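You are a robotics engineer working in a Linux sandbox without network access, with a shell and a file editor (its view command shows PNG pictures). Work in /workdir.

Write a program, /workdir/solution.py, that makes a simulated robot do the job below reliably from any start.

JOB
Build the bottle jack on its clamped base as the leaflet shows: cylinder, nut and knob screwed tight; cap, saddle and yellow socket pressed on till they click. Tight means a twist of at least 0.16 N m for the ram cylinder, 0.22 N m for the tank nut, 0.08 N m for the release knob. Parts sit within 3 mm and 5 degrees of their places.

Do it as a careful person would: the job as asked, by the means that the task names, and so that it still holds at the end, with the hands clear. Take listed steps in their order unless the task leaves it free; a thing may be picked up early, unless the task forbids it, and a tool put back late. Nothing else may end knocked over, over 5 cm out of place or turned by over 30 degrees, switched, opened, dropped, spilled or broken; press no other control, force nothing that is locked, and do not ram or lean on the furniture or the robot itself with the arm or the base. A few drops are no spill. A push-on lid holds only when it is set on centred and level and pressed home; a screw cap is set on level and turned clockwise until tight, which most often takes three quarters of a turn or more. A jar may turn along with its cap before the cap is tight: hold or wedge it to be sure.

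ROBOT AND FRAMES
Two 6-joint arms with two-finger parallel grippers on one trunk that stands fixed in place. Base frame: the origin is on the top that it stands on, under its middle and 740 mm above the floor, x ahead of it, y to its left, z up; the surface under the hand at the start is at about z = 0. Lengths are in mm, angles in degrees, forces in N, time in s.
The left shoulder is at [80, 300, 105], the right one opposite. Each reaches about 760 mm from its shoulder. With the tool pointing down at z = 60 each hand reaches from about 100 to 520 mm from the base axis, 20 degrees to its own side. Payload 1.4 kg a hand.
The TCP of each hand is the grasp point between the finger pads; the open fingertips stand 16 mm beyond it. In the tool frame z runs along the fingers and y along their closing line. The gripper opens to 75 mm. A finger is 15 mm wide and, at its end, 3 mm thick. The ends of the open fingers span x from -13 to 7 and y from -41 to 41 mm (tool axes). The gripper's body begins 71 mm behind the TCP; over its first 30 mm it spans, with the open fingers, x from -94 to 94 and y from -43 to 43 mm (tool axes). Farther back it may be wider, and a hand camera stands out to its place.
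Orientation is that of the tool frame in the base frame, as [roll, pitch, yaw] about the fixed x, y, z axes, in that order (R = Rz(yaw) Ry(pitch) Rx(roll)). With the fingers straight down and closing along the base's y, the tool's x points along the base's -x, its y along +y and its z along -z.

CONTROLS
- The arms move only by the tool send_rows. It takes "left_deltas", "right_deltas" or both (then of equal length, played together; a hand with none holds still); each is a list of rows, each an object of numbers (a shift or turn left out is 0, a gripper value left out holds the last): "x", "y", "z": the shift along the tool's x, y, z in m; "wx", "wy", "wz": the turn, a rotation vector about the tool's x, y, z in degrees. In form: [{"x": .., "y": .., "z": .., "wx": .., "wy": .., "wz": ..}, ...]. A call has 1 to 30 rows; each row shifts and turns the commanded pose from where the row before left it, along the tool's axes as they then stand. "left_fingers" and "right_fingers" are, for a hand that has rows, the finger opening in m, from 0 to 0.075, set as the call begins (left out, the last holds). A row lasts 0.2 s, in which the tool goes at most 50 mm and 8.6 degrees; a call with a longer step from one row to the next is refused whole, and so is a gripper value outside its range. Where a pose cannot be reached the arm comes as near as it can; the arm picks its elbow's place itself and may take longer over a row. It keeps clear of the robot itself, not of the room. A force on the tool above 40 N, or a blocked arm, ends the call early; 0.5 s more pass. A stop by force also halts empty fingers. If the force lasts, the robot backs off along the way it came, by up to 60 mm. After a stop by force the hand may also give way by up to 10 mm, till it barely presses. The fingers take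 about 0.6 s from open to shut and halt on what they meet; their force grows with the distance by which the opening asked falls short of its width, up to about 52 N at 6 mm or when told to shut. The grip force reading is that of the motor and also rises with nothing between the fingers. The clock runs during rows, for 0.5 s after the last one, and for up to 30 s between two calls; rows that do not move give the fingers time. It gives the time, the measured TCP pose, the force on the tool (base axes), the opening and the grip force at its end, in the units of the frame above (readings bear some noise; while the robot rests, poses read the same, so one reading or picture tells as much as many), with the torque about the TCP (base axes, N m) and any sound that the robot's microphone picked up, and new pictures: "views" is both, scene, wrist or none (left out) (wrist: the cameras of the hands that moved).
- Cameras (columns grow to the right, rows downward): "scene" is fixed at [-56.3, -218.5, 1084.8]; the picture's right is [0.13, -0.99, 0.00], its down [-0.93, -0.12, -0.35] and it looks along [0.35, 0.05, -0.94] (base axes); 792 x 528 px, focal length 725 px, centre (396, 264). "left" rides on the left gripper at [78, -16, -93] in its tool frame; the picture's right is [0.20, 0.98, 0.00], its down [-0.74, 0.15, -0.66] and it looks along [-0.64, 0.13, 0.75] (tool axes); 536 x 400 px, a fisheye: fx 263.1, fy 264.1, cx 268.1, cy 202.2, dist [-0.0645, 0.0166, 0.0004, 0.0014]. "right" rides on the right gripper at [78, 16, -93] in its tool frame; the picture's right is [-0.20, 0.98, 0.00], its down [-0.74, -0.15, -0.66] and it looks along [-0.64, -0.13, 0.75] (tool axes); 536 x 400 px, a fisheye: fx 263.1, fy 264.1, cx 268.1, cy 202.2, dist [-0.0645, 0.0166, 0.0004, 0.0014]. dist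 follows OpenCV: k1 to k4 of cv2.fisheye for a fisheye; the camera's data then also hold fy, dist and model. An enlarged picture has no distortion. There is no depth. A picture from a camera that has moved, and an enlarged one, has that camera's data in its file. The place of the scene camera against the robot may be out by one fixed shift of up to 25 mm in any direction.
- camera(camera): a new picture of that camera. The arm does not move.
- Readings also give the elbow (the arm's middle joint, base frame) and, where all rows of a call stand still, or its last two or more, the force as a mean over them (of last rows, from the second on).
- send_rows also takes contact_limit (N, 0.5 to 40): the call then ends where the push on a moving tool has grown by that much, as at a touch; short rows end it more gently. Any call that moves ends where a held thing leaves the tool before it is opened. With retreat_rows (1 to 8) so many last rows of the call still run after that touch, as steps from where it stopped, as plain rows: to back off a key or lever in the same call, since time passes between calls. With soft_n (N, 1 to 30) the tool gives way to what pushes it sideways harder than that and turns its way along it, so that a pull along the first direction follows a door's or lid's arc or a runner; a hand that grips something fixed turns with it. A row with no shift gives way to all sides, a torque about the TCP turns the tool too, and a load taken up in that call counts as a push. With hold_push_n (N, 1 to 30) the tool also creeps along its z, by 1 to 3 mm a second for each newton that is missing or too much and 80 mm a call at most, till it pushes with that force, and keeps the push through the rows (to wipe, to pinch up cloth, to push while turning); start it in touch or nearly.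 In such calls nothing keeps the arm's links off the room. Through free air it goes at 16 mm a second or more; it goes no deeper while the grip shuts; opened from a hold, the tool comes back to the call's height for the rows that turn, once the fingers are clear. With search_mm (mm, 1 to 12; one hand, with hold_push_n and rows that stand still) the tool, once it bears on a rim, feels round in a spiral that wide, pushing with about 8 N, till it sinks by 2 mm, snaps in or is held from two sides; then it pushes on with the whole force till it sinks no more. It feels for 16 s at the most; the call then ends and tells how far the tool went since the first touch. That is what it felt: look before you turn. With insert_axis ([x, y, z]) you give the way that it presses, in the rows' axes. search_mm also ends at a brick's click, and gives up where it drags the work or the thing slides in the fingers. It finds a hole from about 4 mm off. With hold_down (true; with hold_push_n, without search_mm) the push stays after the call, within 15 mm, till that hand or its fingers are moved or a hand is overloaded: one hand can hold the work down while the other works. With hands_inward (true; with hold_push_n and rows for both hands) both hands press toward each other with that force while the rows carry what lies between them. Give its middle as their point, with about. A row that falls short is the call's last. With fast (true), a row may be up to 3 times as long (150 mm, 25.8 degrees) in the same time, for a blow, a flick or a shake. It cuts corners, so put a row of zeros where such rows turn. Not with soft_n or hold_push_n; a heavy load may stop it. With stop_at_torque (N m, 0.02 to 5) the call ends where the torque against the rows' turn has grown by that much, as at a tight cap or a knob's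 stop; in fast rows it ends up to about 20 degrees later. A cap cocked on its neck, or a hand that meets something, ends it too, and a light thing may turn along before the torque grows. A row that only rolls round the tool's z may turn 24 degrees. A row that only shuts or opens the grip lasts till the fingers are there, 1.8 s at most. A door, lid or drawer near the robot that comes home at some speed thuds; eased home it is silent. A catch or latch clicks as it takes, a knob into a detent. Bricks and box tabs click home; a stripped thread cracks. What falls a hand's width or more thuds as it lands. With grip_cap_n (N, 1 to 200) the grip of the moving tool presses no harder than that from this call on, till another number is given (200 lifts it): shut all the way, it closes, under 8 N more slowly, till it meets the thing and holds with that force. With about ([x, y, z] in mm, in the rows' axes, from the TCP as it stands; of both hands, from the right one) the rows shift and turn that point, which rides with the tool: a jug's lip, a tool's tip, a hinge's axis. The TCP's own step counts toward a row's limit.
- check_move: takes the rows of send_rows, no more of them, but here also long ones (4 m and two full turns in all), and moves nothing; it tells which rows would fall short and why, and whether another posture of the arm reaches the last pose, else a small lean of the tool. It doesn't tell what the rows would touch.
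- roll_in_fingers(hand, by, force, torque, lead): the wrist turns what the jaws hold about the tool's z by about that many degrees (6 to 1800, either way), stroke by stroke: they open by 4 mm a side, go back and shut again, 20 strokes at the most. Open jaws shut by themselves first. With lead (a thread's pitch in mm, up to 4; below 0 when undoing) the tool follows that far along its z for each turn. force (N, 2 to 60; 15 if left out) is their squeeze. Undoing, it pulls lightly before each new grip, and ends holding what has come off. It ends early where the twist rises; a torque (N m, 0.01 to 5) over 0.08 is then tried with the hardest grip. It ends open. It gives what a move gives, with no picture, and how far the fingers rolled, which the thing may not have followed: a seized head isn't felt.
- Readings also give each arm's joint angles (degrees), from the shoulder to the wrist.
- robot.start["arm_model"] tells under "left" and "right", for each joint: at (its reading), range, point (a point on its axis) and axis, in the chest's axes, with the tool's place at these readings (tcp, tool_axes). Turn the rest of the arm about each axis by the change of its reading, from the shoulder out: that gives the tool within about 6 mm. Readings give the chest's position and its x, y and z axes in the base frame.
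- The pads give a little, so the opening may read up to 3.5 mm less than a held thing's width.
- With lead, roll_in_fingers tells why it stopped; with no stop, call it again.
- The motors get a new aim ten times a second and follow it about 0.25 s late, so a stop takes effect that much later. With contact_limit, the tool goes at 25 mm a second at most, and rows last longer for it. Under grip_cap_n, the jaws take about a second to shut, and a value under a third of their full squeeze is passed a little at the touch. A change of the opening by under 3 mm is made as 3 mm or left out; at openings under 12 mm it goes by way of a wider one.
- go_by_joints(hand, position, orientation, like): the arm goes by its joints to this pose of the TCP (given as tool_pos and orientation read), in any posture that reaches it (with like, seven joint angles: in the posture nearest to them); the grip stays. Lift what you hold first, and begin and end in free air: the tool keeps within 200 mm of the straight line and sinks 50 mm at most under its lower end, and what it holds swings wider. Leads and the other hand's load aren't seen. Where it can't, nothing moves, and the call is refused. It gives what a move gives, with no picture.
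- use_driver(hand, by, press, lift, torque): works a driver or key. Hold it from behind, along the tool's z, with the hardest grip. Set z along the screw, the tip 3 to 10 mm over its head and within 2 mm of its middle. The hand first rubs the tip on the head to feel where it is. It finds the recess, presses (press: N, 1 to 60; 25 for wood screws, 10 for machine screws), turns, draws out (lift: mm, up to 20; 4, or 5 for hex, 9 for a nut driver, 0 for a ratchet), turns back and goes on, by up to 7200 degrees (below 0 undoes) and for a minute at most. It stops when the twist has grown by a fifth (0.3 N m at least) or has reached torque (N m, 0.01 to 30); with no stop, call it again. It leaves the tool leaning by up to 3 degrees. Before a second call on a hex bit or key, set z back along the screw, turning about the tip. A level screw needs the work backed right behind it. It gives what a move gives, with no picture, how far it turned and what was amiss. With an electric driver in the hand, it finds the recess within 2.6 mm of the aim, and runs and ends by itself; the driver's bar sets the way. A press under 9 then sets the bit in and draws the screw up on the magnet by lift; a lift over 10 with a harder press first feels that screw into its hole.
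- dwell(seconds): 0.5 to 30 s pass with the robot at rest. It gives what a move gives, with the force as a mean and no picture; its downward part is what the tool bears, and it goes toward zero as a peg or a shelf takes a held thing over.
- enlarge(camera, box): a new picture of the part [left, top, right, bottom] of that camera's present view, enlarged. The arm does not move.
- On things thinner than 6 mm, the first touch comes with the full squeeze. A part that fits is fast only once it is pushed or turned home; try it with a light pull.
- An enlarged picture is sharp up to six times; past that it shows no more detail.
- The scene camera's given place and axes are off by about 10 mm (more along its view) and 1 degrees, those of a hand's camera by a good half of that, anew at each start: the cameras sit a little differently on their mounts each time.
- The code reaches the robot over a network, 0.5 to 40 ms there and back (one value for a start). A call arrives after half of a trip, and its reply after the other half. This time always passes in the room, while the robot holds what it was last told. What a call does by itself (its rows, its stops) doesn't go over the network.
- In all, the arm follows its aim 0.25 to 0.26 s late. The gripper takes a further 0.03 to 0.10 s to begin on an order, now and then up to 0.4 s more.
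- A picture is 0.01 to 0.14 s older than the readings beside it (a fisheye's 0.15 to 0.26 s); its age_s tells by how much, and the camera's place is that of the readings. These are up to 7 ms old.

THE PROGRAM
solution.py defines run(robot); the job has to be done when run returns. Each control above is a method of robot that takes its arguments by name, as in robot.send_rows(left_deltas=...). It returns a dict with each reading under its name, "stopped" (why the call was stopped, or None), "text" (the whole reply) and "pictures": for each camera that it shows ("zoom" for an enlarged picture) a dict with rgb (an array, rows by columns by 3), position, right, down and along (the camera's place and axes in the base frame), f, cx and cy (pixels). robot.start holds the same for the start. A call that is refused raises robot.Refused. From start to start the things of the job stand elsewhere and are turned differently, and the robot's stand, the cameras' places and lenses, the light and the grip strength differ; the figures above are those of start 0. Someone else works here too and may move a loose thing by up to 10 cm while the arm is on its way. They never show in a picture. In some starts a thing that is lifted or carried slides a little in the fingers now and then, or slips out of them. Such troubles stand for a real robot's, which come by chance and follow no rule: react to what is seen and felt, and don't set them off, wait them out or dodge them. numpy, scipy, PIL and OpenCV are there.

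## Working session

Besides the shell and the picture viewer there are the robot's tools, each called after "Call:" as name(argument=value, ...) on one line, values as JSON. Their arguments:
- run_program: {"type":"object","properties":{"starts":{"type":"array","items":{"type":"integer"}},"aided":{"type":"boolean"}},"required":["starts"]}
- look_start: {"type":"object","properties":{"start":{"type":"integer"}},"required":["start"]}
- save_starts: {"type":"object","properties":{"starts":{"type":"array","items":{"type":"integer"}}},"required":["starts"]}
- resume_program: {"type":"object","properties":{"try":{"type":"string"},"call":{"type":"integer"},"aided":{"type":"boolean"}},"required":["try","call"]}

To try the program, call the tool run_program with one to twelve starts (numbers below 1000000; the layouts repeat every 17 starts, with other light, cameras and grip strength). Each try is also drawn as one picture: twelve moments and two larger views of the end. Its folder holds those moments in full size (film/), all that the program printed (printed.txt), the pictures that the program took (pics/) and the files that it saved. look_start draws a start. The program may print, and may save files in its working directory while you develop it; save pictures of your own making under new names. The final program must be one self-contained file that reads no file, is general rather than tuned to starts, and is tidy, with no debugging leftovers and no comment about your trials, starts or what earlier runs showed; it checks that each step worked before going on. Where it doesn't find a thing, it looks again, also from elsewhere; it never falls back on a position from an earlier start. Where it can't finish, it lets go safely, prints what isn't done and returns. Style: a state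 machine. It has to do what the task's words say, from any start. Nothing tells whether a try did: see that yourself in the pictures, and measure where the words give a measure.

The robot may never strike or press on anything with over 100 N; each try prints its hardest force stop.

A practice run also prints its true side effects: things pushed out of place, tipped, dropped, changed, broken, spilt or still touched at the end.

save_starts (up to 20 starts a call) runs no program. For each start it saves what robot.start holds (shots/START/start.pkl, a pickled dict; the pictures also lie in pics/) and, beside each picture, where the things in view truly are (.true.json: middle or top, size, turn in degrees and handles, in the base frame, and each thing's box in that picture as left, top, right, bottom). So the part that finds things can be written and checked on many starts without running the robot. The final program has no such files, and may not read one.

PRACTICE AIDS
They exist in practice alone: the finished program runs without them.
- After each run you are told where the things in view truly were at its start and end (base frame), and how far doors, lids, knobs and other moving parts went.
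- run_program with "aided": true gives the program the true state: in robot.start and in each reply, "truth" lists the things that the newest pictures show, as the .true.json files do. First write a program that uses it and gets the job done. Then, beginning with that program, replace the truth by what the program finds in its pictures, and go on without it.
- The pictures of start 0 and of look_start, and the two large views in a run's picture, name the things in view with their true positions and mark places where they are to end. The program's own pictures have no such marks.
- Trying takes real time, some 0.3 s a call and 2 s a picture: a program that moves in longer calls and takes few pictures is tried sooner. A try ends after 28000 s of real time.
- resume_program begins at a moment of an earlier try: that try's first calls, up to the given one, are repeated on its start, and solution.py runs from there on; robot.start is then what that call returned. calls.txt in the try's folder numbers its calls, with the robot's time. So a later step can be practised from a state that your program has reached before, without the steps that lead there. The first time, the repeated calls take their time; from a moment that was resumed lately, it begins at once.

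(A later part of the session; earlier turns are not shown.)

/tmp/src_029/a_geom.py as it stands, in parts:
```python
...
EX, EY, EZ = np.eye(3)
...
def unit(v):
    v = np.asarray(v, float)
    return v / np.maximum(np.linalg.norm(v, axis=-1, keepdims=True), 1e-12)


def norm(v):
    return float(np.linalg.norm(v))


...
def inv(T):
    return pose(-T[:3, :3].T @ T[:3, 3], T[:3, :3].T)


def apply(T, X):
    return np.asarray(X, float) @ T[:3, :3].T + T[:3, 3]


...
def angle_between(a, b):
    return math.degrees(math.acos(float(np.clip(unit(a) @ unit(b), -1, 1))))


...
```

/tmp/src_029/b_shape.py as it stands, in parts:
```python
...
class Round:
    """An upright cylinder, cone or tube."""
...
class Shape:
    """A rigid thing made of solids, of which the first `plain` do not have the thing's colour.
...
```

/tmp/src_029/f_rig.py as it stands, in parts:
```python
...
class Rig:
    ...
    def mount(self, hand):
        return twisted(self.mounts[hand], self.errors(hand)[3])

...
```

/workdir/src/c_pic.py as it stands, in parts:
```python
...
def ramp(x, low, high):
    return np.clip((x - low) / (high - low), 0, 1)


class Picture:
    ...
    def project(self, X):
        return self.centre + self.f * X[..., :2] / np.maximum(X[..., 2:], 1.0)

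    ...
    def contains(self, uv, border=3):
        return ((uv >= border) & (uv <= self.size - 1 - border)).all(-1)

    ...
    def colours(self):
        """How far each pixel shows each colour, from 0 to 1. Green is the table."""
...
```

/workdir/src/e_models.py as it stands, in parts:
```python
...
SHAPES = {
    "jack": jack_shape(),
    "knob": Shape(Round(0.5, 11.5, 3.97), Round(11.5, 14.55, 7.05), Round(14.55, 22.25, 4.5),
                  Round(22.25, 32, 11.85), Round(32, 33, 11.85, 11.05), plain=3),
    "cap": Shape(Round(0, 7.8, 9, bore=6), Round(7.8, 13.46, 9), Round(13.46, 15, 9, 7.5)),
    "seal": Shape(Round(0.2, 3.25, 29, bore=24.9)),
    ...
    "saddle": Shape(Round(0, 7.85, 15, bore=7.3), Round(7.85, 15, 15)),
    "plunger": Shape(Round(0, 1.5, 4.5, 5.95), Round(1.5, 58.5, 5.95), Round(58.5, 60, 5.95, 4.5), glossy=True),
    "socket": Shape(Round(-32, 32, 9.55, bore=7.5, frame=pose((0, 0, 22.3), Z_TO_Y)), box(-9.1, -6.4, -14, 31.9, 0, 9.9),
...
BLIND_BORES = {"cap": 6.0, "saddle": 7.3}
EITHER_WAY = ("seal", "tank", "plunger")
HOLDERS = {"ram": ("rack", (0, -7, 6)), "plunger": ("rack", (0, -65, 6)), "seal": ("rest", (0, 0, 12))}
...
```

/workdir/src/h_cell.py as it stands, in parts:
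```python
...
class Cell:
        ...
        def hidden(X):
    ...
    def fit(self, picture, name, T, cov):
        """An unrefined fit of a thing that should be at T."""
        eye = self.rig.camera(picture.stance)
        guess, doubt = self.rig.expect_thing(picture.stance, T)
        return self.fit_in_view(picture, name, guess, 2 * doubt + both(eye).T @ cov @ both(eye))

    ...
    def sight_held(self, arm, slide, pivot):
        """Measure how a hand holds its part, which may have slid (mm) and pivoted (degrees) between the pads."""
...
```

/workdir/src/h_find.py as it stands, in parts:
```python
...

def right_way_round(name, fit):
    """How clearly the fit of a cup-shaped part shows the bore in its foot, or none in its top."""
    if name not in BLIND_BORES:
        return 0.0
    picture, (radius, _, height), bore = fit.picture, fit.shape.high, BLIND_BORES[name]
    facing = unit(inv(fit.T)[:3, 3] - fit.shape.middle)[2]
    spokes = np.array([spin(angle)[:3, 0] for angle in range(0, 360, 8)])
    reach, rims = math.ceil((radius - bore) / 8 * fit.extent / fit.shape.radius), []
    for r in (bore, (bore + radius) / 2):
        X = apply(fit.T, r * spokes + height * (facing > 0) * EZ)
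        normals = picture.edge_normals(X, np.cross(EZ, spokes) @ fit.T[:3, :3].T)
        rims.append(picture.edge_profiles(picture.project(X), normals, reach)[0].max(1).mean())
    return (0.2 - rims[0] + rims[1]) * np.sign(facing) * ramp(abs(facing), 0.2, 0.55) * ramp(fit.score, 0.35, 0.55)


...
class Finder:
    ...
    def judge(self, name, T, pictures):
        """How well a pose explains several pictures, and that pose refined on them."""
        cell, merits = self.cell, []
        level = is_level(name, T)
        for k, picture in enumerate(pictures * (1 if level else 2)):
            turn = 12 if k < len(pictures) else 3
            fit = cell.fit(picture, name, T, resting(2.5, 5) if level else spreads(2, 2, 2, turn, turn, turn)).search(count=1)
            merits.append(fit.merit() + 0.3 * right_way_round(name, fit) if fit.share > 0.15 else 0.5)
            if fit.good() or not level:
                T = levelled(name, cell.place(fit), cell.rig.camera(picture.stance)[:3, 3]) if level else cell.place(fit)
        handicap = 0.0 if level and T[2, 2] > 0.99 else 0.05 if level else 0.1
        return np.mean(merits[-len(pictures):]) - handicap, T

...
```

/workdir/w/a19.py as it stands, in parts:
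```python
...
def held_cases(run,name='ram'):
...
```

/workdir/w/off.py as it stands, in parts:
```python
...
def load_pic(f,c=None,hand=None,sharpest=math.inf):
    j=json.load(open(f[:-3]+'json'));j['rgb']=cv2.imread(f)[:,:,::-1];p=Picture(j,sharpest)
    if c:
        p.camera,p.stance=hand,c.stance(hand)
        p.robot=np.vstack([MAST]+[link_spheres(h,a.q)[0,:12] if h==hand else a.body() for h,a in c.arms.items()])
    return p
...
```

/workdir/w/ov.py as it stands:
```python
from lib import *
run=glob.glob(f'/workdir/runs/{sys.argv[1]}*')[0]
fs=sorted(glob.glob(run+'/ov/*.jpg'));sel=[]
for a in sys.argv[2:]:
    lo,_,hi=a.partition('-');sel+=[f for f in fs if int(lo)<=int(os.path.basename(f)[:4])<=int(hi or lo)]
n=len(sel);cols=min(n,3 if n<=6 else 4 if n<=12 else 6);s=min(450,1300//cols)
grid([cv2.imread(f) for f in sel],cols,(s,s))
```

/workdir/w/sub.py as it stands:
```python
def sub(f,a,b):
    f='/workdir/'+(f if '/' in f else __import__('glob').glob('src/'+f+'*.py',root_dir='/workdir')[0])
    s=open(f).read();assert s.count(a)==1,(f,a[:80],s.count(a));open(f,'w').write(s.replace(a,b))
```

View /workdir/w/t.png

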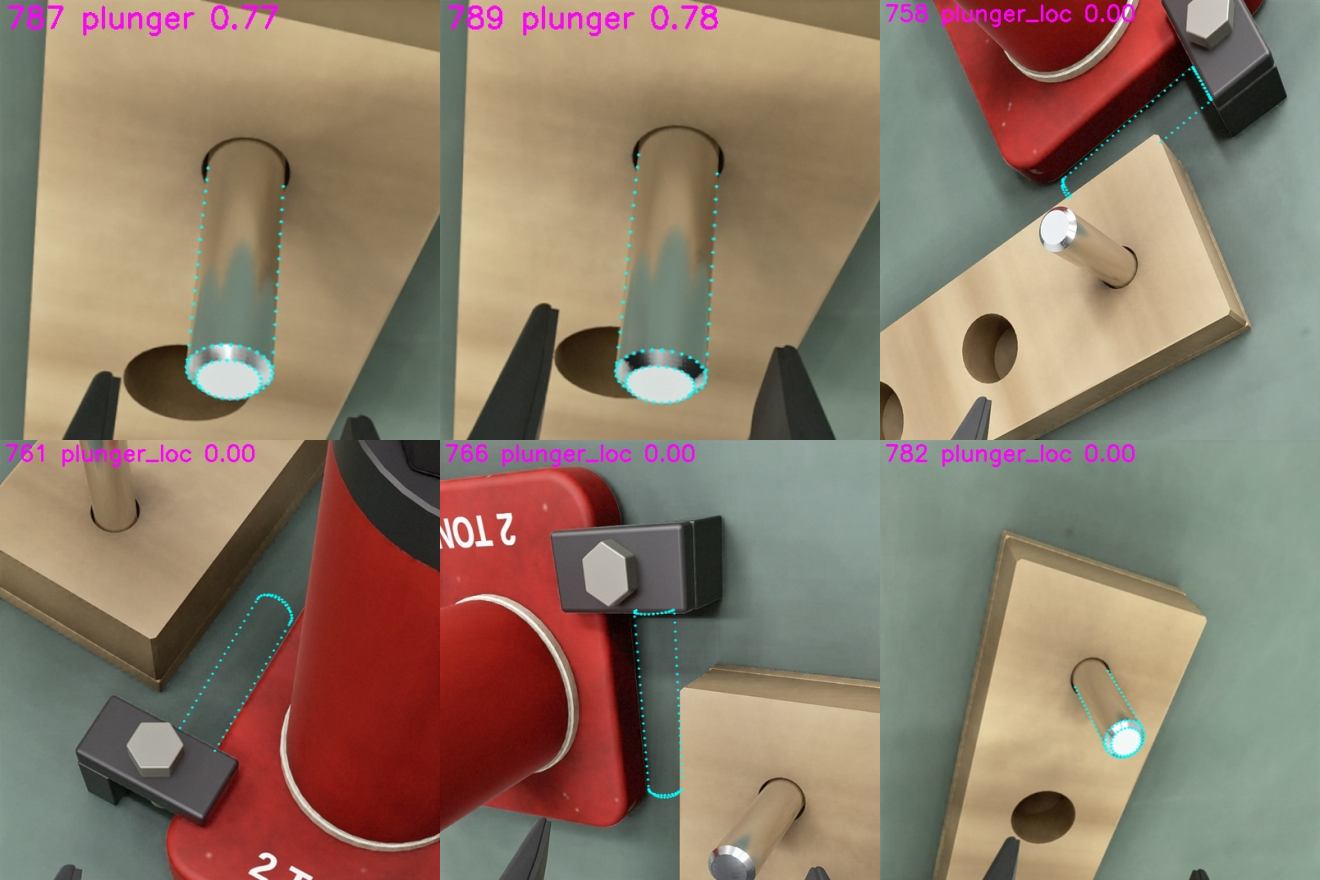

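```bash
cd /workdir; cat src/c_pic.py; sed -n 100,179p src/b_shape.py; cat w/a20.py
```

```text
# ---------------------------------------------------------------------------
# Pictures, and fitting a shape's edges to them
# ---------------------------------------------------------------------------

CELLS = 12      # silhouette cells to a shape's radius
FAR = 4000.0
UNSEEN = np.float32(0.4)


def ramp(x, low, high):
    return np.clip((x - low) / (high - low), 0, 1)


class Picture:
    """An undistorted picture; points are given in its camera's frame."""

    def __init__(self, data, sharpest=math.inf):
        scale = max(0.5, min(1.0, math.ceil(8 * min(sharpest / data["f"], 1)) / 8))
        self.rgb = cv2.resize(np.ascontiguousarray(data["rgb"]), None, fx=scale, fy=scale, interpolation=cv2.INTER_AREA)
        self.f, self.centre = scale * data["f"], scale * np.array([data["cx"], data["cy"]]) - 0.5
        self.size = np.array(self.rgb.shape[1::-1])
        self.told = camera_pose(data)
        self.tone = cv2.GaussianBlur(np.sqrt(self.rgb.astype(np.float32) + 12) * 20, (0, 0), 0.8)
        self.maps = {}
        self.grain = max(0.25, float(np.median(np.linalg.norm(np.diff(self.tone[::4], axis=1), axis=2))))

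    def project(self, X):
        return self.centre + self.f * X[..., :2] / np.maximum(X[..., 2:], 1.0)

    def ray(self, uv):
        xy = (np.asarray(uv, float) - self.centre) / self.f
        return unit(np.concatenate([xy, np.ones_like(xy[..., :1])], -1))

    def contains(self, uv, border=3):
        return ((uv >= border) & (uv <= self.size - 1 - border)).all(-1)

    def colours(self):
        """How far each pixel shows each colour, from 0 to 1. Green is the table."""
        smooth = cv2.GaussianBlur(self.rgb.astype(np.float32), (0, 0), 0.8)
        (r, g, b), light = np.log(smooth + 6).transpose(2, 0, 1), smooth.mean(2)
        green = ramp(2 * g - r - b, 0.07, 0.15) * ramp(g - r, -0.02, 0.04) * ramp(light, 25, 45)
        table = green > 0.8
        if table.mean() > 0.1:
            light, r, b = light / np.median(light[table]), r + np.median((g - r)[table]) - 0.15, b + np.median((g - b)[table]) - 0.12
        else:
            light /= 110
        red, plain = ramp(r - g, 0.5, 0.75), ramp(r - b, 0.6, 0.4)
        tan = ramp(r - g, 0.03, 0.1) * ramp(r - b, 0.2, 0.32) * ramp(g - b, 1.3, 1.0) * (1 - red)
        return {"green": green, "any": 1 - green, "red": red, "yellow": ramp(g - b, 0.65, 0.95) * (1 - red), "tan": tan,
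                "pale": np.maximum(tan, plain * (1 - green) * ramp(light, 0.9, 1.2)),
                "black": plain * np.maximum((1 - green) * ramp(light, 1.4, 1.15), ramp(light, 0.5, 0.35)),
                "steel": plain * np.maximum(1 - green, ramp(light, 0.8, 0.6)),
                "white": ramp(r - b, 0.36, 0.22) * ramp(light, 1.2, 1.45), "blue": ramp(b - r, 0.6, 1.1)}

    def edge_normals(self, X, T):
        along = unit(self.project(X + 0.1 * T) - self.project(X))
        return along[..., ::-1] * (-1, 1)

    def edge_profiles(self, uv, normals, reach):
        """How clearly an edge runs across each normal, from -reach to reach pixels (0 to 1), and its slope."""
        steps = np.arange(-reach - 1, reach + 2)
        along = np.c_[normals[:, 1], -normals[:, 0]]
        lines = []
        for side in (-2.0, 0.0, 2.0):
            at = (uv[:, None] + steps[:, None] * normals[:, None] + side * along[:, None]).astype(np.float32)
            lines.append(cv2.remap(self.tone, at, None, cv2.INTER_LINEAR, borderMode=cv2.BORDER_REPLICATE))
        mean = sum(lines) / 3
        across = np.linalg.norm(mean[:, 2:] - mean[:, :-2], axis=2) / 2
        lengthwise = np.linalg.norm(lines[2] - lines[0], axis=2)[:, 1:-1] / 4
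        return across ** 2 / (across ** 2 + 6 * lengthwise ** 2 + (1.6 * self.grain) ** 2), across

    def nearest_edges(self, uv, normals, spread):
        """Offset along each normal to the likeliest edge, and how clear that edge is."""
        reach = int(2.5 * spread + 2)
        clear, slope = self.edge_profiles(uv, normals, reach)
        steps = np.arange(-reach + 1, reach)
        before, here, after = slope[:, :-2], slope[:, 1:-1], slope[:, 2:]
        worth = clear[:, 1:-1] * here ** 0.5 * np.exp(-0.5 * (steps / (spread + 0.7)) ** 2)
        worth *= (here >= before) & (here > after)
        i, k = np.arange(len(uv)), worth.argmax(1)
        bend = np.minimum(before[i, k] - 2 * here[i, k] + after[i, k], -1e-6)
        offset = steps[k] + np.clip(0.5 * (before[i, k] - after[i, k]) / bend, -0.5, 0.5)
        return offset, np.where(worth[i, k] > 0, clear[i, k + 1], 0.0)

    def direction_maps(self, shrink):
        """For each of twelve directions, a small map of how clearly an edge faces that way."""
        if shrink not in self.maps:
            w, h = self.size // shrink
            small = cv2.resize(self.tone[:h * shrink, :w * shrink], (w, h), interpolation=cv2.INTER_AREA)
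            gx, gy = (cv2.Sobel(small, -1, *d, scale=0.125) for d in ((1, 0), (0, 1)))
            xx, xy, yy = (gx * gx).sum(2), (gx * gy).sum(2), (gy * gy).sum(2)
            energy = xx + yy + 2.5 ** 2 + self.grain ** 2
            maps = []
            for a in np.arange(12) * math.pi / 6:
                facing = np.maximum((xx - yy) * math.cos(a) + 2 * xy * math.sin(a), 0) / energy
                m = (facing * facing / np.maximum((xx + yy) / energy, 1e-3)).astype(np.float32)
                maps.append(cv2.GaussianBlur(m, (0, 0), 0.7))
            busy = cv2.GaussianBlur(sum(maps) / 12, (0, 0), 2.5)
            self.maps[shrink] = np.array(maps) - 0.7 * busy
        return self.maps[shrink]

    @staticmethod
    def map_cells(uv, normals, shrink):
        """Direction, row and column of these samples in the direction maps."""
        cells = np.round((uv + 0.5) / shrink - 0.5).astype(int)
        facing = np.round(np.arctan2(normals[..., 1], normals[..., 0]) * 12 / math.pi).astype(int) % 12
        return facing, cells[..., 1], cells[..., 0]

    def shift_scores(self, uv, normals, shrink, reach):
        """Mean edge support of these samples for every shift within reach (in shrunk pixels)."""
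        n = 2 * reach + 1
        maps, total = np.pad(self.direction_maps(shrink), ((0, 0), (n, n), (n, n))), np.zeros((n, n), np.float32)
        for k, v, u in zip(*self.map_cells(uv + shrink * (reach + 1), normals, shrink)):
            if 0 <= u <= maps.shape[2] - n and 0 <= v <= maps.shape[1] - n:
                total += maps[k, v:v + n, u:u + n]
        return total / max(len(uv), 1)


def camera_pose(data):
    U, _, V = np.linalg.svd(np.column_stack([data["right"], data["down"], data["along"]]))
    return pose(data["position"], U @ V)


class Fit:
    """A shape's pose in a picture's camera frame, refined on the picture's edges.

    `guess` and `cov` are the prior. `hidden(X)` tells which points other things cover, and
    `alike(X)` which of them things of the same colour cover. `score` tells how well the edges
    agree, `tint` how much of the outline has the colour, `fill` that less how much of its fringe
    has it, and `share` how much is in view.
    """

    def __init__(self, picture, shape, guess, cov, hidden=None, colour=None, alike=None):
        self.picture, self.shape, self.guess = picture, shape, guess
        self.hidden, self.colour, self.alike = hidden, colour, alike
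        self.prior = np.linalg.inv(cov)
        self.T, self.info, self.pull = guess, np.zeros((6, 6)), np.zeros(6)
        self.score, self.tint, self.fill, self.share = 0.0, 0.0, 0.0, 0.0
        self.middle = apply(guess, shape.middle)
        self.extent = picture.f * shape.radius / max(self.middle[2], 30)
        self.shrink = int(np.clip(self.extent / 35, 1, 5))
        J = self.jacobian(np.array([self.middle] * 2), np.eye(2), guess)
        self.scatter = J @ cov @ J.T + 0.01 * np.eye(2)
        self.gain = cov @ J.T @ np.linalg.inv(self.scatter)

    def samples(self, T, covered=True):
        X, tangents = self.shape.visible_edges(inv(T)[:3, 3])
        X, tangents = apply(T, X), tangents @ T[:3, :3].T
        keep = (X[:, 2] > 15) & (np.abs((unit(X) * tangents).sum(1)) < 0.985)
        if covered:
            keep &= self.picture.contains(self.picture.project(X))
            if self.hidden and keep.any():
                keep[keep] = ~self.hidden(X[keep])
            self.share = float(keep.mean()) if len(keep) else 0.0
        return X[keep], self.picture.edge_normals(X[keep], tangents[keep])

    def jacobian(self, X, normals, T):
        if self.shape.glossy:
            X = apply(T, apply(inv(T), X) * EZ)
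        g = np.c_[normals, -(normals * X[:, :2]).sum(1) / X[:, 2]] * (self.picture.f / X[:, 2:])
        return np.c_[g, np.radians(np.cross(X - T[:3, 3], g))]

    def solve(self, J, offsets, weights, T):
        info = (J.T * weights) @ J
        pull = (J.T * weights) @ offsets
        return np.linalg.solve(info + self.prior, pull - self.prior @ twist_between(self.guess, T)), info, pull

    def refine(self, spreads=(4, 2.5, 1.5, 1, 0.8)):
        for spread in spreads:
            X, normals = self.samples(self.T)
            if len(X) < 12:
                self.score = 0.0
                return self
            offsets, clear = self.picture.nearest_edges(self.picture.project(X), normals, spread)
            J, left = self.jacobian(X, normals, self.T), offsets
            trust = 1 / (0.6 ** 2 + 0.07 ** 2 * len(X))
            for width in (1.5, 0.9, 0.6, 0.45):
                agree = clear / (1 + (left / (width * spread + 0.5)) ** 2) ** 2
                step, self.info, pull = self.solve(J, offsets, agree * trust, self.T)
                left = offsets - J @ step
            self.T, self.pull = twisted(self.T, step), pull - self.info @ step
            self.score = float(np.mean(clear * np.exp(-0.5 * (left / 1.3) ** 2)))
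        return self

    def shifts(self, step, limit):
        """The grid of pixel shifts that the prior allows, and how unlikely each is."""
        cov = self.scatter + step ** 2 * np.eye(2)
        reach = int(min(3.2 * math.sqrt(cov.diagonal().max()) / step, limit))
        shifts = step * np.stack(np.meshgrid(*[np.arange(-reach, reach + 1)] * 2), -1)
        return shifts, 0.008 * ((shifts @ np.linalg.inv(cov)) * shifts).sum(-1)

    def edge_starts(self, variants, count):
        """The likeliest poses, each with its score, found by sliding the edges of each variant over the picture."""
        (shifts, unlikely), found = self.shifts(self.shrink, 260 / self.shrink), []
        for T in variants:
            X, normals = self.samples(T, covered=len(shifts) < 30)
            if len(X) < 12:
                continue
            X, normals = X[::len(X) // 250 + 1], normals[::len(X) // 250 + 1]
            scores = self.picture.shift_scores(self.picture.project(X), normals, self.shrink, len(shifts) // 2) - unlikely
            peaks = np.argwhere(scores >= cv2.dilate(scores, np.ones((5, 5))))
            for v, u in peaks[np.argsort(-scores[tuple(peaks.T)])[:count]]:
                found.append((scores[v, u], twisted(T, self.gain @ shifts[v, u])))
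        found.sort(key=lambda f: -f[0])
        return [(score, T) for score, T in found[:count] if score > 0.75 * found[0][0]]

    def window(self):
        """A coarse grid of sight lines around the guess, and how far each shows the thing's colour."""
        picture, step = self.picture, self.extent / CELLS
        half = len(self.shifts(step, 3 * CELLS)[0]) // 2 + 18
        uv = picture.project(self.middle) + step * np.stack(np.meshgrid(*[np.arange(-half, half + 1)] * 2), -1)
        colour = cv2.blur(picture.colours[self.colour], (int(step / 2) | 1,) * 2)
        colour, rays = cv2.remap(colour, uv.astype(np.float32), None, cv2.INTER_LINEAR), picture.ray(uv)
        flat = rays.reshape(-1, 3)
        unseen = (self.hidden(flat * norm(self.middle)) | self.alike(flat * FAR)).reshape(colour.shape)
        return rays, np.where(unseen | ~picture.contains(uv, 0), UNSEEN, colour)

    def in_sight(self):
        """The share of the silhouette and its fringe whose colour can be judged."""
        return float((np.abs(self.stencil(self.T, self.window[0])) * (self.window[1] != UNSEEN)).sum() / 2)

    def stencil(self, T, rays):
        """Weights that average over the shape's silhouette, less the average over its fringe."""
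        X, eye = apply(inv(T), FAR * rays.reshape(-1, 3)), inv(T)[:3, 3]
        inside = self.shape.hides(X, eye, 0, self.shape.plain).reshape(rays.shape[:2]).astype(np.float32)
        whole = self.shape.hides(X, eye, 0).reshape(inside.shape) if self.shape.plain else inside > 0
        fringe = cv2.dilate(inside, cv2.getStructuringElement(cv2.MORPH_ELLIPSE, (5, 5))) * ~whole
        return inside / max(inside.sum(), 1) - fringe / max(fringe.sum(), 1)

    def table_within(self):
        """The share of the whole silhouette in which the bare table shows."""
        rays = self.window[0].reshape(-1, 3)
        uv = self.picture.project(rays[self.shape.hides(apply(inv(self.T), FAR * rays), inv(self.T)[:3, 3], 0)])
        u, v = np.round(uv[self.picture.contains(uv)]).astype(int).T
        return float(self.picture.colours["green"][v, u].sum() / max(len(uv), 1))

    def colour_starts(self, variants):
        """For each variant, how well and where its silhouette fits the colour best; the best first."""
        (rays, colour), found = self.window, []
        shifts, unlikely = self.shifts(self.extent / CELLS, 3 * CELLS)
        reach = len(shifts) // 2
        for T in variants:
            scores = cv2.matchTemplate(colour, self.stencil(T, rays[reach:-reach, reach:-reach]), cv2.TM_CCORR) - unlikely
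            found.append((float(scores.max()), twisted(T, self.gain @ shifts.reshape(-1, 2)[scores.argmax()])))
        return sorted(found, key=lambda f: -f[0])

    def merit(self):
        if self.colour:
            weighed = self.stencil(self.T, self.window[0]) * self.window[1]
            self.tint, self.fill = float(weighed[weighed > 0].sum()), float(weighed.sum())
        if self.shape.plain:
            self.fill -= 2 * max(self.table_within() - 0.08, 0)
        off = twist_between(self.guess, self.T)
        return self.score * min(1.0, 0.6 + self.share) + 0.6 * self.fill - 0.003 * off @ self.prior @ off

    def search(self, variants=None, count=3):
        """The best of the fits from several starts."""
        variants, shrink, fits = variants or [self.guess], self.shrink, []
        starts = [T for _, T in self.edge_starts(variants, count)]
        if self.colour:
            starts += [T for score, T in self.colour_starts(variants)[:1] if score > 0.4]
        for self.T in starts:
            self.refine([2.0 * shrink, 1.3 * shrink, 0.8 * shrink + 0.5, 0.4 * shrink + 0.6])
            fits.append((self.merit(), self.T))
        if fits:
            self.T = max(fits, key=lambda fit: fit[0])[1]
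            self.refine((1.5, 1, 0.8)).merit()
        return self

    def good(self):
        coloured = self.colour in (None, "steel", "white") or self.tint > 0.15
        return coloured and self.share > 0.15 and self.score > (0.3 if self.fill > 0.7 else 0.42)


def spreads(*sigmas):
    return np.diag(np.square(np.array(sigmas, float)))


            for a in np.linspace(k, k + 1, 7 if r > 8 else 4) * math.pi / 2]


def extruded(side, z, z0, z1):
    ends = np.maximum(z0 - z, z - z1)
    return np.hypot(np.maximum(side, 0), np.maximum(ends, 0)) + np.minimum(np.maximum(side, ends), 0)


def between_heights(X, D, z0, z1):
    """The stretch of each line from X to X + D that lies between two heights."""
    rate = D[:, 2] + 1e-12
    a, b = (z0 - X[:, 2]) / rate, (z1 - X[:, 2]) / rate
    return np.maximum(np.minimum(a, b), 0), np.minimum(np.maximum(a, b), 1)


def leaves_bore(P, D, t0, t1, bore):
    return np.maximum(np.hypot(*(P + t0[:, None] * D).T), np.hypot(*(P + t1[:, None] * D).T)) > bore


def hexagon(across_flats, at=(0, 0), start=0.0):
    a = np.radians(start + 60 * np.arange(6))
    return np.c_[np.cos(a), np.sin(a)] * across_flats / math.sqrt(3) + at


class Shape:
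    """A rigid thing made of solids, of which the first `plain` do not have the thing's colour.

    A `glossy` one mirrors what is behind it along its rim, so its width in a picture tells nothing.
    """

    def __init__(self, *solids, plain=0, glossy=False):
        self.solids = [(s, None if s.frame is None else inv(s.frame)) for s in solids]
        self.plain, self.glossy, self.last_view = plain, glossy, None
        rows = []
        for solid in solids:
            e = solid.edges()
            if solid.frame is not None:
                e[:, :3], e[:, 3:6] = apply(solid.frame, e[:, :3]), e[:, 3:6] @ solid.frame[:3, :3].T
            rows.append(e)
        self.rows, coloured = np.vstack(rows), np.vstack(rows[plain:])[:, :3]
        self.heart = (coloured.min(0) + coloured.max(0)) / 2
        reach = np.abs(self.rows[:, 6:]) * np.sqrt(np.maximum(1 - self.rows[:, 3:6] ** 2, 0))
        points = np.vstack([self.rows[:, :3] - reach, self.rows[:, :3] + reach]
                           + [s.corners for s in solids if isinstance(s, Hull) and s.frame is None])
        self.low, self.high = points.min(0), points.max(0)
        self.middle, self.radius = (self.low + self.high) / 2, norm(self.high - self.low) / 2
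        self.corners = np.array([[(self.low, self.high)[k >> i & 1][i] for i in range(3)] for k in range(8)])

    def distance(self, X, within=1.0):
        """Signed distance of points in the shape's frame; exact up to `within`."""
        d = np.maximum(self.low - X, X - self.high).max(-1)
        near = d < within
        if near.any():
            Y = X[near]
            d[near] = np.min([s.distance(Y if back is None else apply(back, Y)) for s, back in self.solids], 0)
        return d

    def hides(self, X, eye, margin=-0.12, first=0):
        """Which of these points the shape covers from the eye."""
        hit, D = np.zeros(len(X), bool), eye - X
        for solid, back in self.solids[first:]:
            hit |= solid.blocks(*((X, D) if back is None else (apply(back, X), D @ back[:3, :3].T)), margin)
        return hit

    def outline(self, eye):
        """Points and tangents of all edges, as they appear from the eye."""
        X, T, r = self.rows[:, :3], self.rows[:, 3:6], self.rows[:, 6:]
        to_eye = eye - X
        to_eye -= T * (to_eye * T).sum(1, keepdims=True)
        far = np.maximum(np.linalg.norm(to_eye, axis=1, keepdims=True), np.abs(r) + 1e-6)
        s = np.abs(r) / far
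        return X + (r * np.sqrt(1 - s * s) * np.cross(T, to_eye) + np.abs(r) * s * to_eye) / far, T

    def visible_edges(self, eye):
        X, T = self.outline(eye)
        if self.last_view is None or norm(eye - self.last_view[0]) > 0.015 * norm(eye - self.middle):
            self.last_view = eye, ~self.hides(X, eye) & (self.distance(X) > -0.12)
        return X[self.last_view[1]], T[self.last_view[1]]


from a19 import *
import lib
out=[];ims=[]
def lg(*a): out.append(a)
lib.log=lg
def kp(pic,name,fit):
    im=overlay(pic,[(fit.shape,fit.T)],3,1.4);u=(pic.project(fit.T[:3,3])*3).astype(int);im=np.pad(im,((200,200),(200,200),(0,0)));im=im[u[1]+60:u[1]+340,u[0]+60:u[0]+340].copy();cv2.putText(im,f'{run[-3:]} {k}',(3,20),0,.7,(255,0,255),2);ims.append(im);out.append(('fit',twist_between(fit.guess,fit.T)))
lib.keep=kp
for run in sys.argv[1:]:
    if not glob.glob(f'../runs/{run}/state_ram.pkl'): continue
    n=0
    for k,c,a,f,l,p in held_cases(run):
        pic=load_pic(f,c,a.hand);c.shoot=lambda *x:pic;out.clear()
        if p[2]<25: continue
        c.sight_held(a,2.5,2.5);n+=1
        r=[o for o in out if o[0]=='ring'];h=[o for o in out if o[0]=='held'][0]
        print(run[-3:],k,p[2],np.sort(r[0][1])[-2:],r[0][2],'score',round(h[2],2),l.split()[3],'moved',h[5][:3],'refined',out[-1][1][:3])
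        if n>3: break
grid(ims[:48],8,(160,160))
```

```bash
cd /workdir/w; cat a19.py; cat lib.py | head -60; cat a15.py | head -30
```

```text
from off import *
import re
def held_cases(run,name='ram'):
    d,recs=load_state(run,name);pics=pics_by_call(run);L=open(glob.glob(f'/workdir/runs/{run}*/log.txt')[0]).read().split('\n');last=None
    for l in L:
        m=re.match(r'\[(\d+)\|',l)
        if not m: continue
        k=int(m[1])
        if ' > ' in l and k in recs and recs[k][7]==name:
            v=re.findall(r'\[([^\]]*)\]',l);last=(k,np.array(v[1].split(),float),np.array(v[2].split(),float),float(l.split(' w ')[1].split()[0]))
        if f' held {name}' in l and last:
            c=make_cell(d,recs,k);h=recs[last[0]][1];a=c.arms[h];c.reply[h+'_gripper_width']=last[3]
            z=unit(np.r_[np.radians(last[2]),1]);T=c.rig.jack()@pose(last[1],swing(EZ,z));a.grip=inv(a.tool())@T;a.held=name;c.things.pop(name,None)
            o=a.other();o.held=None
            yield k,c,a,pics[k],l,last[1]
if __name__=='__main__':
  for run in sys.argv[1:]:
    for k,c,a,f,l,p in held_cases(run):
        pic=load_pic(f,c,a.hand);c.shoot=lambda *x:pic
        c.sight_held(a,1.5,1.5)
        T=inv(c.rig.mount(a.hand))@a.grip;eye=inv(T)[:3,3]
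        zs=np.arange(-3,16,0.25);u=unit(eye*(1,1,0))*12
        uv=pic.project(apply(T,u+np.outer(zs,EZ))).astype(np.float32)
        col=cv2.remap(pic.rgb.astype(np.float32),uv[None],None,cv2.INTER_LINEAR)[0];bl=np.log(col[:,2]+6)-np.log(col[:,0]+6)
        print(run,k,zs[bl>0.5][[0,-1]] if (bl>.5).any() else None,col[bl.argmax()],bl.max(),angle_between(eye,EZ),pic.f/norm(eye))
        break
import glob,pickle,sys,time,os
for _f in sorted(glob.glob('/workdir/src/[a-y]_*.py')): exec(compile(open(_f).read(),_f,'exec'))
np.set_printoptions(precision=2,suppress=True,linewidth=170)
def overlay(pic,items,scale=1,gain=1.0):
    im=(255*(pic.rgb[:,:,::-1]/255.)**(1/gain)).astype(np.uint8)
    im=cv2.resize(im,None,fx=scale,fy=scale,interpolation=cv2.INTER_CUBIC)
    for k,(shape,T) in enumerate(items):
        X,_=shape.visible_edges(inv(T)[:3,3])
        for u in (pic.project(apply(T,X))+0.5)*scale-0.5:
            if np.abs(u).max()<1e4: cv2.circle(im,(int(round(u[0]*16)),int(round(u[1]*16))),12,[(255,255,0),(255,0,255),(0,255,255),(0,255,0)][k%4],-1,cv2.LINE_AA,4)
    return im
def grid(ims,cols,size=None,name='/workdir/w/t.png'):
    if size: ims=[cv2.resize(i,size,interpolation=cv2.INTER_AREA) for i in ims]
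    ims=list(ims)
    while len(ims)%cols: ims.append(np.zeros_like(ims[0]))
    cv2.imwrite(name,np.vstack([np.hstack(ims[i:i+cols]) for i in range(0,len(ims),cols)]))
def log(*a): print(*[round(float(x),2) if isinstance(x,(float,np.floating)) else x for x in a])
def keep(*a): pass
def trace(*a): pass
def plot(series,size=(420,300),title='',line=False):
    im=np.full((size[1],size[0],3),255,np.uint8);A=np.vstack([np.c_[x,y] for x,y in series]);lo,hi=A.min(0),A.max(0)+1e-9
    f=lambda P:((np.array(P,float)-lo)/(hi-lo)*(size[0]-20,-(size[1]-40))+(10,size[1]-15)).astype(int)
    o=f((0,0));cv2.line(im,(int(o[0]),0),(int(o[0]),size[1]),(200,)*3);cv2.line(im,(0,int(o[1])),(size[0],int(o[1])),(200,)*3)
    for k,(x,y) in enumerate(series):
        c=[(200,0,0),(0,0,220),(0,150,0),(150,0,150),(0,150,200),(0,0,0)][k%6];P=f(np.c_[x,y])
        for p in P: cv2.circle(im,tuple(map(int,p)),2,c,-1)
        if line: cv2.polylines(im,[P.astype(np.int32)],False,c)
    cv2.putText(im,f'{title} x {lo[0]:.3g}..{hi[0]:.4g} y {lo[1]:.3g}..{hi[1]:.3g}',(3,14),0,.45,(0,0,0));cv2.rectangle(im,(0,0),size,(0,0,0));return im
def keep_wide(*a): pass
from lay import *
import lib
def setup(s,n):
    c=cell_for(s);c.absent=set(COLOURS)
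    J=c.things['jack']=c.things['stand']@pose((-236,-56,0));c.rig.x[:3]=J[0,3],J[1,3],heading(J[:3,0])
    for m,p in PARTS.items():
        if m==n: break
        c.things[m]=J@pose(p.seat)
    return c,J
def drop(c,J,n,tilt,rng):
    a=c.things.pop(n)[:3,3]
    while 1:
        T=shifted(laid(n,tilt,rng.uniform(0,360)),(a+(J[:3,3]-a)*rng.uniform(0,.9)+rng.normal(0,50,3))*(1,1,0));P=apply(T,SHAPES[n].rows[:,:3])
        if all((sh.distance(apply(inv(U),P),50)-SHAPES[n].rows[:,6]).min()>GAP for sh,U,_ in c.obstacles().values()) and FOOT_PLATES.distance(P,50).min()>30: c.things[n]=T;return
GAP=12
if __name__=='__main__':
  N=int(sys.argv[1])
  for n in sys.argv[2:]:
    n,_,tl=n.partition(':')
    for tilt in ([int(tl)] if tl else TILTS.get(n,(0,))):
        res=[];t=time.time()
        for k in range(N):
            rng=np.random.default_rng(k);c,J=setup([0,2,3,4,5,6,8,9,10,11][k%10],n);drop(c,J,n,tilt,rng);L=[];lib.log=lambda *a:L.append(a)
            res.append(brief(*plan2(c,n)))
        print(n,tilt,*res,f'{(time.time()-t)/N:.1f}s',flush=True)
```

```bash
cd /workdir/w; cat > a22.py <<'E'
from a19 import *
import lib
lib.log=lambda *a:None
for run in ['032_start141','032_start142','032_start143','032_start145','032_start147','032_start149','032_start150']:
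    for k,c,a,f,l,p in held_cases(run,'plunger'):
        pic=load_pic(f,c,a.hand);c.shoot=lambda *x:pic
        c.sight_held(a,1.5,1.5)
        T=inv(c.rig.mount(a.hand))@a.grip;eye=inv(T)[:3,3]
        zs=np.arange(-1,12,0.5);u=unit(eye*(1,1,0))*5.95
        uv=pic.project(apply(T,u+np.outer(zs,EZ))).astype(np.float32)
        col=cv2.remap(pic.rgb.astype(np.float32),uv[None],None,cv2.INTER_LINEAR)[0].mean(1)
        print(run[-3:],k,round(angle_between(eye,EZ)),col.astype(int))
        break
E
python3 a22.py; grep -a 'TRUE plunger' ../runs/030*/log.txt | cut -c1-170
```

```text
141 801 42 [15 16 14 16 17 10  2  5  2  5  4  6  6  7  5 35 81 84 86 82 86 83 82 84 85 84]
142 839 47 [10 15 14 13 18  9  6  8  4  9  3  3  2  5  6 14 69 71 66 69 66 67 66 64 68 65]
143 800 44 [ 29  28  31  31  32  18  10  10  10   9  10  10  11  10   8  47  96 102 101  99  98  95  93  91  92  91]
145 906 41 [10 10 10 10 10  6  7  5  3  5  7  5  4  4  5 42 85 89 87 88 87 86 85 87 86 84]
147 862 52 [ 8 10 66 72 72  3  1  1  0  2  1  1  3  0  3 43 58 60 62 61 64 66 66 70 71 71]
149 850 45 [ 9 10 10 11 10  7  4  5  5  4  3  3  4  4  4 19 83 85 86 87 88 89 88 87 88 89]
150 848 43 [ 29  33  63 102 108  42   8   8   9   8   7   9   9   9   8  61 105 113 112 110 108 109 109 108 105 103]
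../runs/030_start202/log.txt:[1351|1935|331] TRUE plunger 1351 [368.0, 205.0, 36.0] 0 believed [357. 205.  36.] 0
../runs/030_start206/log.txt:[1215|1694|269] TRUE plunger 1215 [347.0, -15.0, 36.0] 0 believed [345.  -9.  36.] 0
../runs/030_start206/log.txt:[1248|1741|277] TRUE plunger 1248 [313.0, 125.0, 6.0] 90 believed [307. 130.   6.] 90
../runs/030_start208/log.txt:[1200|1706|267] TRUE plunger 1200 [341.0, 314.0, 36.0] 0 believed [330. 313.  36.] 0
../runs/030_start208/log.txt:[1333|2004|389] TRUE plunger 1333 [718.0, 791.0, 6.0] 90 believed [490. 316.   6.] 90
../runs/030_start208/log.txt:[1416|2206|477] TRUE plunger 1416 [718.0, 791.0, 6.0] 90 believed [370. 352.   6.] 90
../runs/030_start208/log.txt:[1422|2220|482] TRUE plunger 1422 [718.0, 791.0, 6.0] 90 believed [415. 343.   6.] 90
../runs/030_start208/log.txt:[1432|2251|500] TRUE plunger 1432 [718.0, 791.0, 6.0] 90 believed [453. 348.   6.] 90
../runs/030_start214/log.txt:[1365|1869|221] TRUE plunger 1365 [302.0, 365.0, 36.0] 0 believed [299. 369.  36.] 0
```

```bash
cd /workdir/w; python3 - <<'E'
from sub import sub
sub('e_m','Round(1.5, 58.5, 5.95), Round(58.5, 60, 5.95, 4.5), glossy=True),','''Round(1.5, 6.5, 5.95), Round(6.5, 58.5, 5.95),
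                     Round(58.5, 60, 5.95, 4.5), glossy=True),''')
sub('e_m','''EITHER_WAY = ("seal", "tank", "plunger")''','''FOOT_RINGS = {"ram": "blue", "plunger": "dark"}
EITHER_WAY = ("seal", "tank")''')
sub('c_p','''ramp(light, 1.2, 1.45), "blue": ramp(b - r, 0.6, 1.1)}''','''ramp(light, 1.2, 1.45),
                "blue": ramp(b - r, 0.6, 1.1), "dark": ramp(light, 0.5, 0.3)}''')
sub('h_f','''def right_way_round(name, fit):
    """How clearly the fit of a cup-shaped part shows the bore in its foot, or none in its top."""''','''def ring_shown(name, fit):
    """How clearly the fit of a rod shows the ring at its foot, from -0.5 to 0.5."""
    if name not in FOOT_RINGS:
        return 0.0
    facing = unit(inv(fit.T)[:3, 3] * (1, 1, 0)) * fit.shape.high[0]
    X = apply(fit.T, facing + np.outer((3, 4, 5, 9, 11, 13), EZ))
    uv = fit.picture.project(X)
    if fit.hidden(X).any() or not fit.picture.contains(uv).all():
        return 0.0
    u, v = np.round(uv).astype(int).T
    ring, beside = fit.picture.colours[FOOT_RINGS[name]][v, u].reshape(2, -1).mean(1)
    return max(ring - beside, 0) - 0.5


def bore_shown(name, fit):
    """How clearly the fit of a cup-shaped part shows the bore in its foot, or none in its top."""''')
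sub('h_f','0.3 * right_way_round(name, fit) if','0.3 * (ring_shown(name, fit) + bore_shown(name, fit)) if')
sub('h_f','''        return np.mean(merits[-len(pictures):]) - handicap, T''','''        in_holder = handicap == 0 and T[2, 3] > 3
        return np.mean(merits[-len(pictures):]) - handicap + 0.1 * in_holder, T''')
E
cat > a22.py <<'E'
from a19 import *
import lib
out=[]
lib.log=lambda *a:out.append(a)
for run in sys.argv[1:]:
    o=[]
    for k,c,a,f,l,p in held_cases(run,'plunger'):
        pic=load_pic(f,c,a.hand);c.shoot=lambda *x:pic;out.clear()
        c.sight_held(a,1,1);h=out[-1]
        o.append(f'{k} z{p[2]:.0f} {h[2]:.2f} {norm(h[5][:3]):.1f} (was {l.split()[3]} {norm(np.array(l.split("[")[2].split()[:3],float)):.1f})')
    print(run[-3:],*o[:7],sep=' | ')
E
python3 a22.py 032_start14{1,2,3,5,7,9}; python3 a15.py 10 plunger; grep -n right_way_round *.py | head
```

```text
141 | 801 z41 0.80 1.0 (was 0.75 0.9) | 804 z74 0.73 0.2 (was 0.7 0.1) | 808 z63 0.65 0.7 (was 0.57 0.2) | 831 z23 0.57 0.6 (was 0.6 0.3)
142 | 839 z39 0.74 4.7 (was 0.74 4.4) | 842 z68 0.73 0.3 (was 0.68 4.0) | 846 z66 0.78 4.2 (was 0.67 0.1) | 875 z32 0.63 2.3 (was 0.58 2.2) | 882 z24 0.65 0.7 (was 0.63 0.2)
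143 | 800 z40 0.77 0.3 (was 0.78 0.5) | 803 z76 0.76 0.7 (was 0.7 0.1) | 807 z63 0.69 0.8 (was 0.62 3.4) | 816 z59 0.51 2.5 (was 0.47 3.2) | 820 z60 0.39 3.5 (was 0.51 4.7) | 824 z61 0.53 0.7 (was 0.48 0.3) | 828 z61 0.54 0.3 (was 0.48 0.0)
145 | 906 z40 0.75 0.4 (was 0.7 0.4) | 909 z75 0.71 0.1 (was 0.67 0.0) | 913 z64 0.63 0.8 (was 0.56 0.2) | 935 z24 0.52 0.5 (was 0.52 0.3)
147 | 862 z36 0.67 1.7 (was 0.68 1.6) | 864 z77 0.68 0.8 (was 0.64 0.1) | 868 z67 0.63 0.7 (was 0.58 0.1) | 888 z24 0.41 1.1 (was 0.42 0.4)
149 | 850 z36 0.79 0.9 (was 0.8 0.9) | 853 z80 0.78 0.6 (was 0.73 0.1) | 858 z66 0.76 0.6 (was 0.72 0.1) | 877 z24 0.59 0.4 (was 0.6 0.1)
plunger 90 -6.1/r45 -12.9/r90>90/r45 -12.8/l90>90/l60 -14.5/l100>90/r45 -7.6/l55 -12.8/l90>90/r60 -6.1/r60 -8.0/l65 -13.7/l90>90/l60 -12.9/l90>90/l45 2.1s
```

```bash
cd /workdir/w; cat > a22.py <<'E'
from a19 import *
import lib
out=[]
lib.log=lambda *a:out.append(a)
new=SHAPES['plunger'];old=Shape(Round(0, 1.5, 4.5, 5.95), Round(1.5, 58.5, 5.95), Round(58.5, 60, 5.95, 4.5), glossy=True)
for run in sys.argv[1:]:
    for k,c,a,f,l,p in held_cases(run,'plunger'):
        if p[2]<60 and p[2]>45 or p[2]<30: continue
        pic=load_pic(f,c,a.hand);c.shoot=lambda *x:pic;g=a.grip;r=[]
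        for s in (old,new):
            SHAPES['plunger']=s;a.grip=g;out.clear();c.sight_held(a,1,1);r.append(out[-1])
        print(run[-3:],k,round(p[2]),round(r[0][2],2),round(r[1][2],2),r[1][5][:3]-r[0][5][:3])
E
python3 a22.py 032_start14{1,2,5,7,9}; cd ..; w/lg 032_start151 335 400 | grep -v '^[0-9]* > . 3 ' | cut -c1-150
```

```text
141 801 41 0.77 0.8 [ 0.01  0.01 -0.01]
141 804 74 0.72 0.73 [-0.01  0.01  0.  ]
141 808 63 0.6 0.65 [ 0.04 -0.02  0.  ]
142 839 39 0.73 0.74 [0.02 0.01 0.02]
142 842 68 0.69 0.73 [0.04 0.04 0.  ]
142 846 66 0.67 0.78 [-2.6  -1.79 -2.44]
142 875 32 0.63 0.63 [0. 0. 0.]
145 906 40 0.71 0.75 [-0.02 -0.    0.  ]
145 909 75 0.68 0.71 [-0.03  0.03 -0.  ]
145 913 64 0.57 0.63 [-0.42  0.16 -0.05]
147 862 36 0.69 0.67 [-0.03 -0.07 -0.03]
147 864 77 0.64 0.68 [-0.1  -0.05 -0.01]
147 868 67 0.61 0.63 [-3.7  -1.31 -2.48]
149 850 36 0.76 0.79 [0.03 0.04 0.  ]
149 853 80 0.75 0.78 [0.02 0.   0.  ]
149 858 66 0.72 0.76 [0.05 0.02 0.  ]
335 sight right cylinder 0.6 0.24 0.76 [-0.4 0.65 0.14 -0.23 0.73 0.06] 0.72
336 > r 5 639.5 [85.9 109.8 0.] tilt [-0.2 1.2] F [-0.1 0.2 -2.1] L [4.4 3.4 10.4] Tz -0.02 w 31.2 53.8
337 > r 6 641.2 [84.7 110. 20.6] tilt [0.1 0.9] F [-2.1 -1.3 -0.] L [4.4 2. 10.6] Tz -0.01 w 31.2 53.3
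338 held cylinder 0.27 0.31 0.8 [-4.72 -3.35 -1.6 -0.87 1.49 0.] 0.79
339 held cylinder 0.42 0.36 0.67 [-17.37 -10.3 -6.05 -9.49 16.52 -0.09] 0.81
339 STATE carry cylinder
340 > r 22 646.9 [20.1 1.4 40.1] tilt [-18.8 -0.1] F [0.3 0.3 -0.3] L [2.3 2.6 4.5] Tz -0.01 w 31.2 53.5
341 held cylinder 0.4 0.26 0.74 [-0.54 -6.08 1.57 -2.74 0.43 -0.22] 0.49
342 held cylinder 0.42 0.3 0.78 [-0.44 -2.63 -8.52 -0.36 0.45 -0.18] 0.52
343 jack right 0.68 0.43 [-0.83 0.01 -0.25 -0.1 -0.13 0.04]
344 > r 6 649.5 [2. -0.4 28.4] tilt [-1.3 0.3] F [3.2 2.2 -1.1] L [2.9 5.7 15.9] Tz 0.02 w 31.2 54.2
346 held cylinder 0.36 0.18 0.77 [0.2 -1.53 0.2 -0.73 -0.22 0.02] 0.46
347 held cylinder 0.47 0.16 0.78 [0.86 -2.94 -0.44 -3.23 -0.57 0.03] 0.45
348 jack right 0.71 0.52 [-0.09 0.74 -0.25 0.1 -0.17 -0.08]
372 entered [-0.27 0.43 8.65] [0.07 0.05 18.51]
373 held cylinder 0.45 0.18 0.78 [-0.74 -1.57 0.04 -0.19 0.32 0.02] 0.44
373 stalled [0.71 -0.26 8.6] -0.0
374 > r 28 685.5 [1.6 0. 27.1] tilt [-0.4 0.] F [0.8 -0.1 1.8] L [1.1 -0.2 -0.2] Tz 0.0 w 31.2 53.9
375 > r 5 687.1 [1. 0.1 27.7] tilt [-0.3 0.] F [-2. -2.3 -3.4] L [3.7 6.5 12.5] Tz -0.02 w 31.2 54.5
378 held cylinder 0.45 0.19 0.78 [-0.04 -0.52 -0.04 0.14 -0.08 0.01] 0.44
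378 stalled [0.65 -0.36 8.79] -0.0
379 > r 28 695.8 [2.1 0.7 27.1] tilt [-0.3 -0.2] F [0. -0.4 1.4] L [0.1 1. -0.1] Tz -0.05 w 31.2 53.8
380 > r 5 697.3 [0.9 0.2 27.6] tilt [-0.1 -0.1] F [-1.6 -1.8 -2.2] L [3.8 6.6 12.6] Tz 0.03 w 31.2 53.9
384 held cylinder 0.41 0.2 0.79 [-0.21 -0.89 0.12 0.08 0.28 -0.03] 0.46
384 stalled [0.16 0.03 8.53] -0.0
385 > r 28 707.2 [1.2 0.6 27.1] tilt [-0.1 -0.1] F [-3.6 -1.9 -0.4] L [-0.6 1. -0.3] Tz -0.03 w 31.2 54.0
386 > r 5 708.8 [-0.1 0.5 28.6] tilt [-0.1 0.2] F [-3. -2.3 -2.4] L [3.7 5.3 11.6] Tz 0.05 w 31.2 53.4
388 held cylinder 0.41 0.22 0.81 [-0.05 -1.47 0.05 -0.21 -0.15 0.02] 0.47
388 stalled [0.08 0.55 9.62] -0.0
389 > r 28 716.4 [0.9 0.6 27.4] tilt [-0.4 -0.2] F [-1.4 -1.2 1.1] L [-0.2 0.1 0.4] Tz -0.02 w 31.2 54.1
390 > r 5 717.9 [0.1 0.5 27.9] tilt [-0.2 -0.2] F [-2.8 -2.2 -2.8] L [3.6 6.1 12.7] Tz -0.01 w 31.2 53.8
393 held cylinder 0.4 0.22 0.78 [0.06 0.8 0.13 0.33 0.01 -0.] 0.48
393 stalled [-0.12 0.41 9.16] -0.0
393 SETBACK carry the cylinder does not go onto its seat
393 STATE recover cylinder
394 > r 0 seconds=1 722.0 [-0.1 0.5 27.7] tilt [0. -0.4] F [0.6 -0.5 1.8] L [4. 6.2 6.6] Tz -0.02 w 31.2 54.3
395 > r 4 723.4 [-0.2 0.3 27.8] tilt [0. -0.4] F [-2.5 -1.4 -3.5] L [3.3 6.7 13.2] Tz -0.01 w 31.2 53.9
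396 > r 4 724.7 [0.1 0.4 35.3] tilt [-0.3 -0.] F [-3.3 -2. -4.] L [3.1 5.7 16.9] Tz 0.01 w 31.2 53.9
397 held cylinder 0.41 0.2 0.76 [0.62 5.96 0.96 3.04 -0.4 0.01] 0.51
398 held cylinder 0.45 0.2 0.81 [1.37 17.5 1.54 13.27 -0.73 0.3] 0.53
398 STATE carry cylinder
399 > r 8 727.6 [4.8 3.5 27.] tilt [-8.6 -0.2] F [-1.8 -2. -2.5] L [0.7 -1.9 4.8] Tz 0.0 w 31.2 53.4
400 held cylinder 0.56 0.32 0.85 [-0.2 1.05 0.32 5.8 0.11 0.03] 0.57
```

```bash
cd /workdir/w; python3 ov.py 032_start151 335 338 339 341 342 347 373 398 400; python3 - <<'E'
from lib import *
a=cv2.imread('t.png');
b=[cv2.imread(glob.glob(f'../runs/032_start147/ov/{k:04d}_*')[0]) for k in (864,868)]
s=a.shape[0]//3
for i,x in enumerate(b): a[2*s:3*s,(i+1)*s:(i+2)*s]=cv2.resize(x,(s,s))
cv2.imwrite('t.png',a)
E
```

```text
(no output)
```

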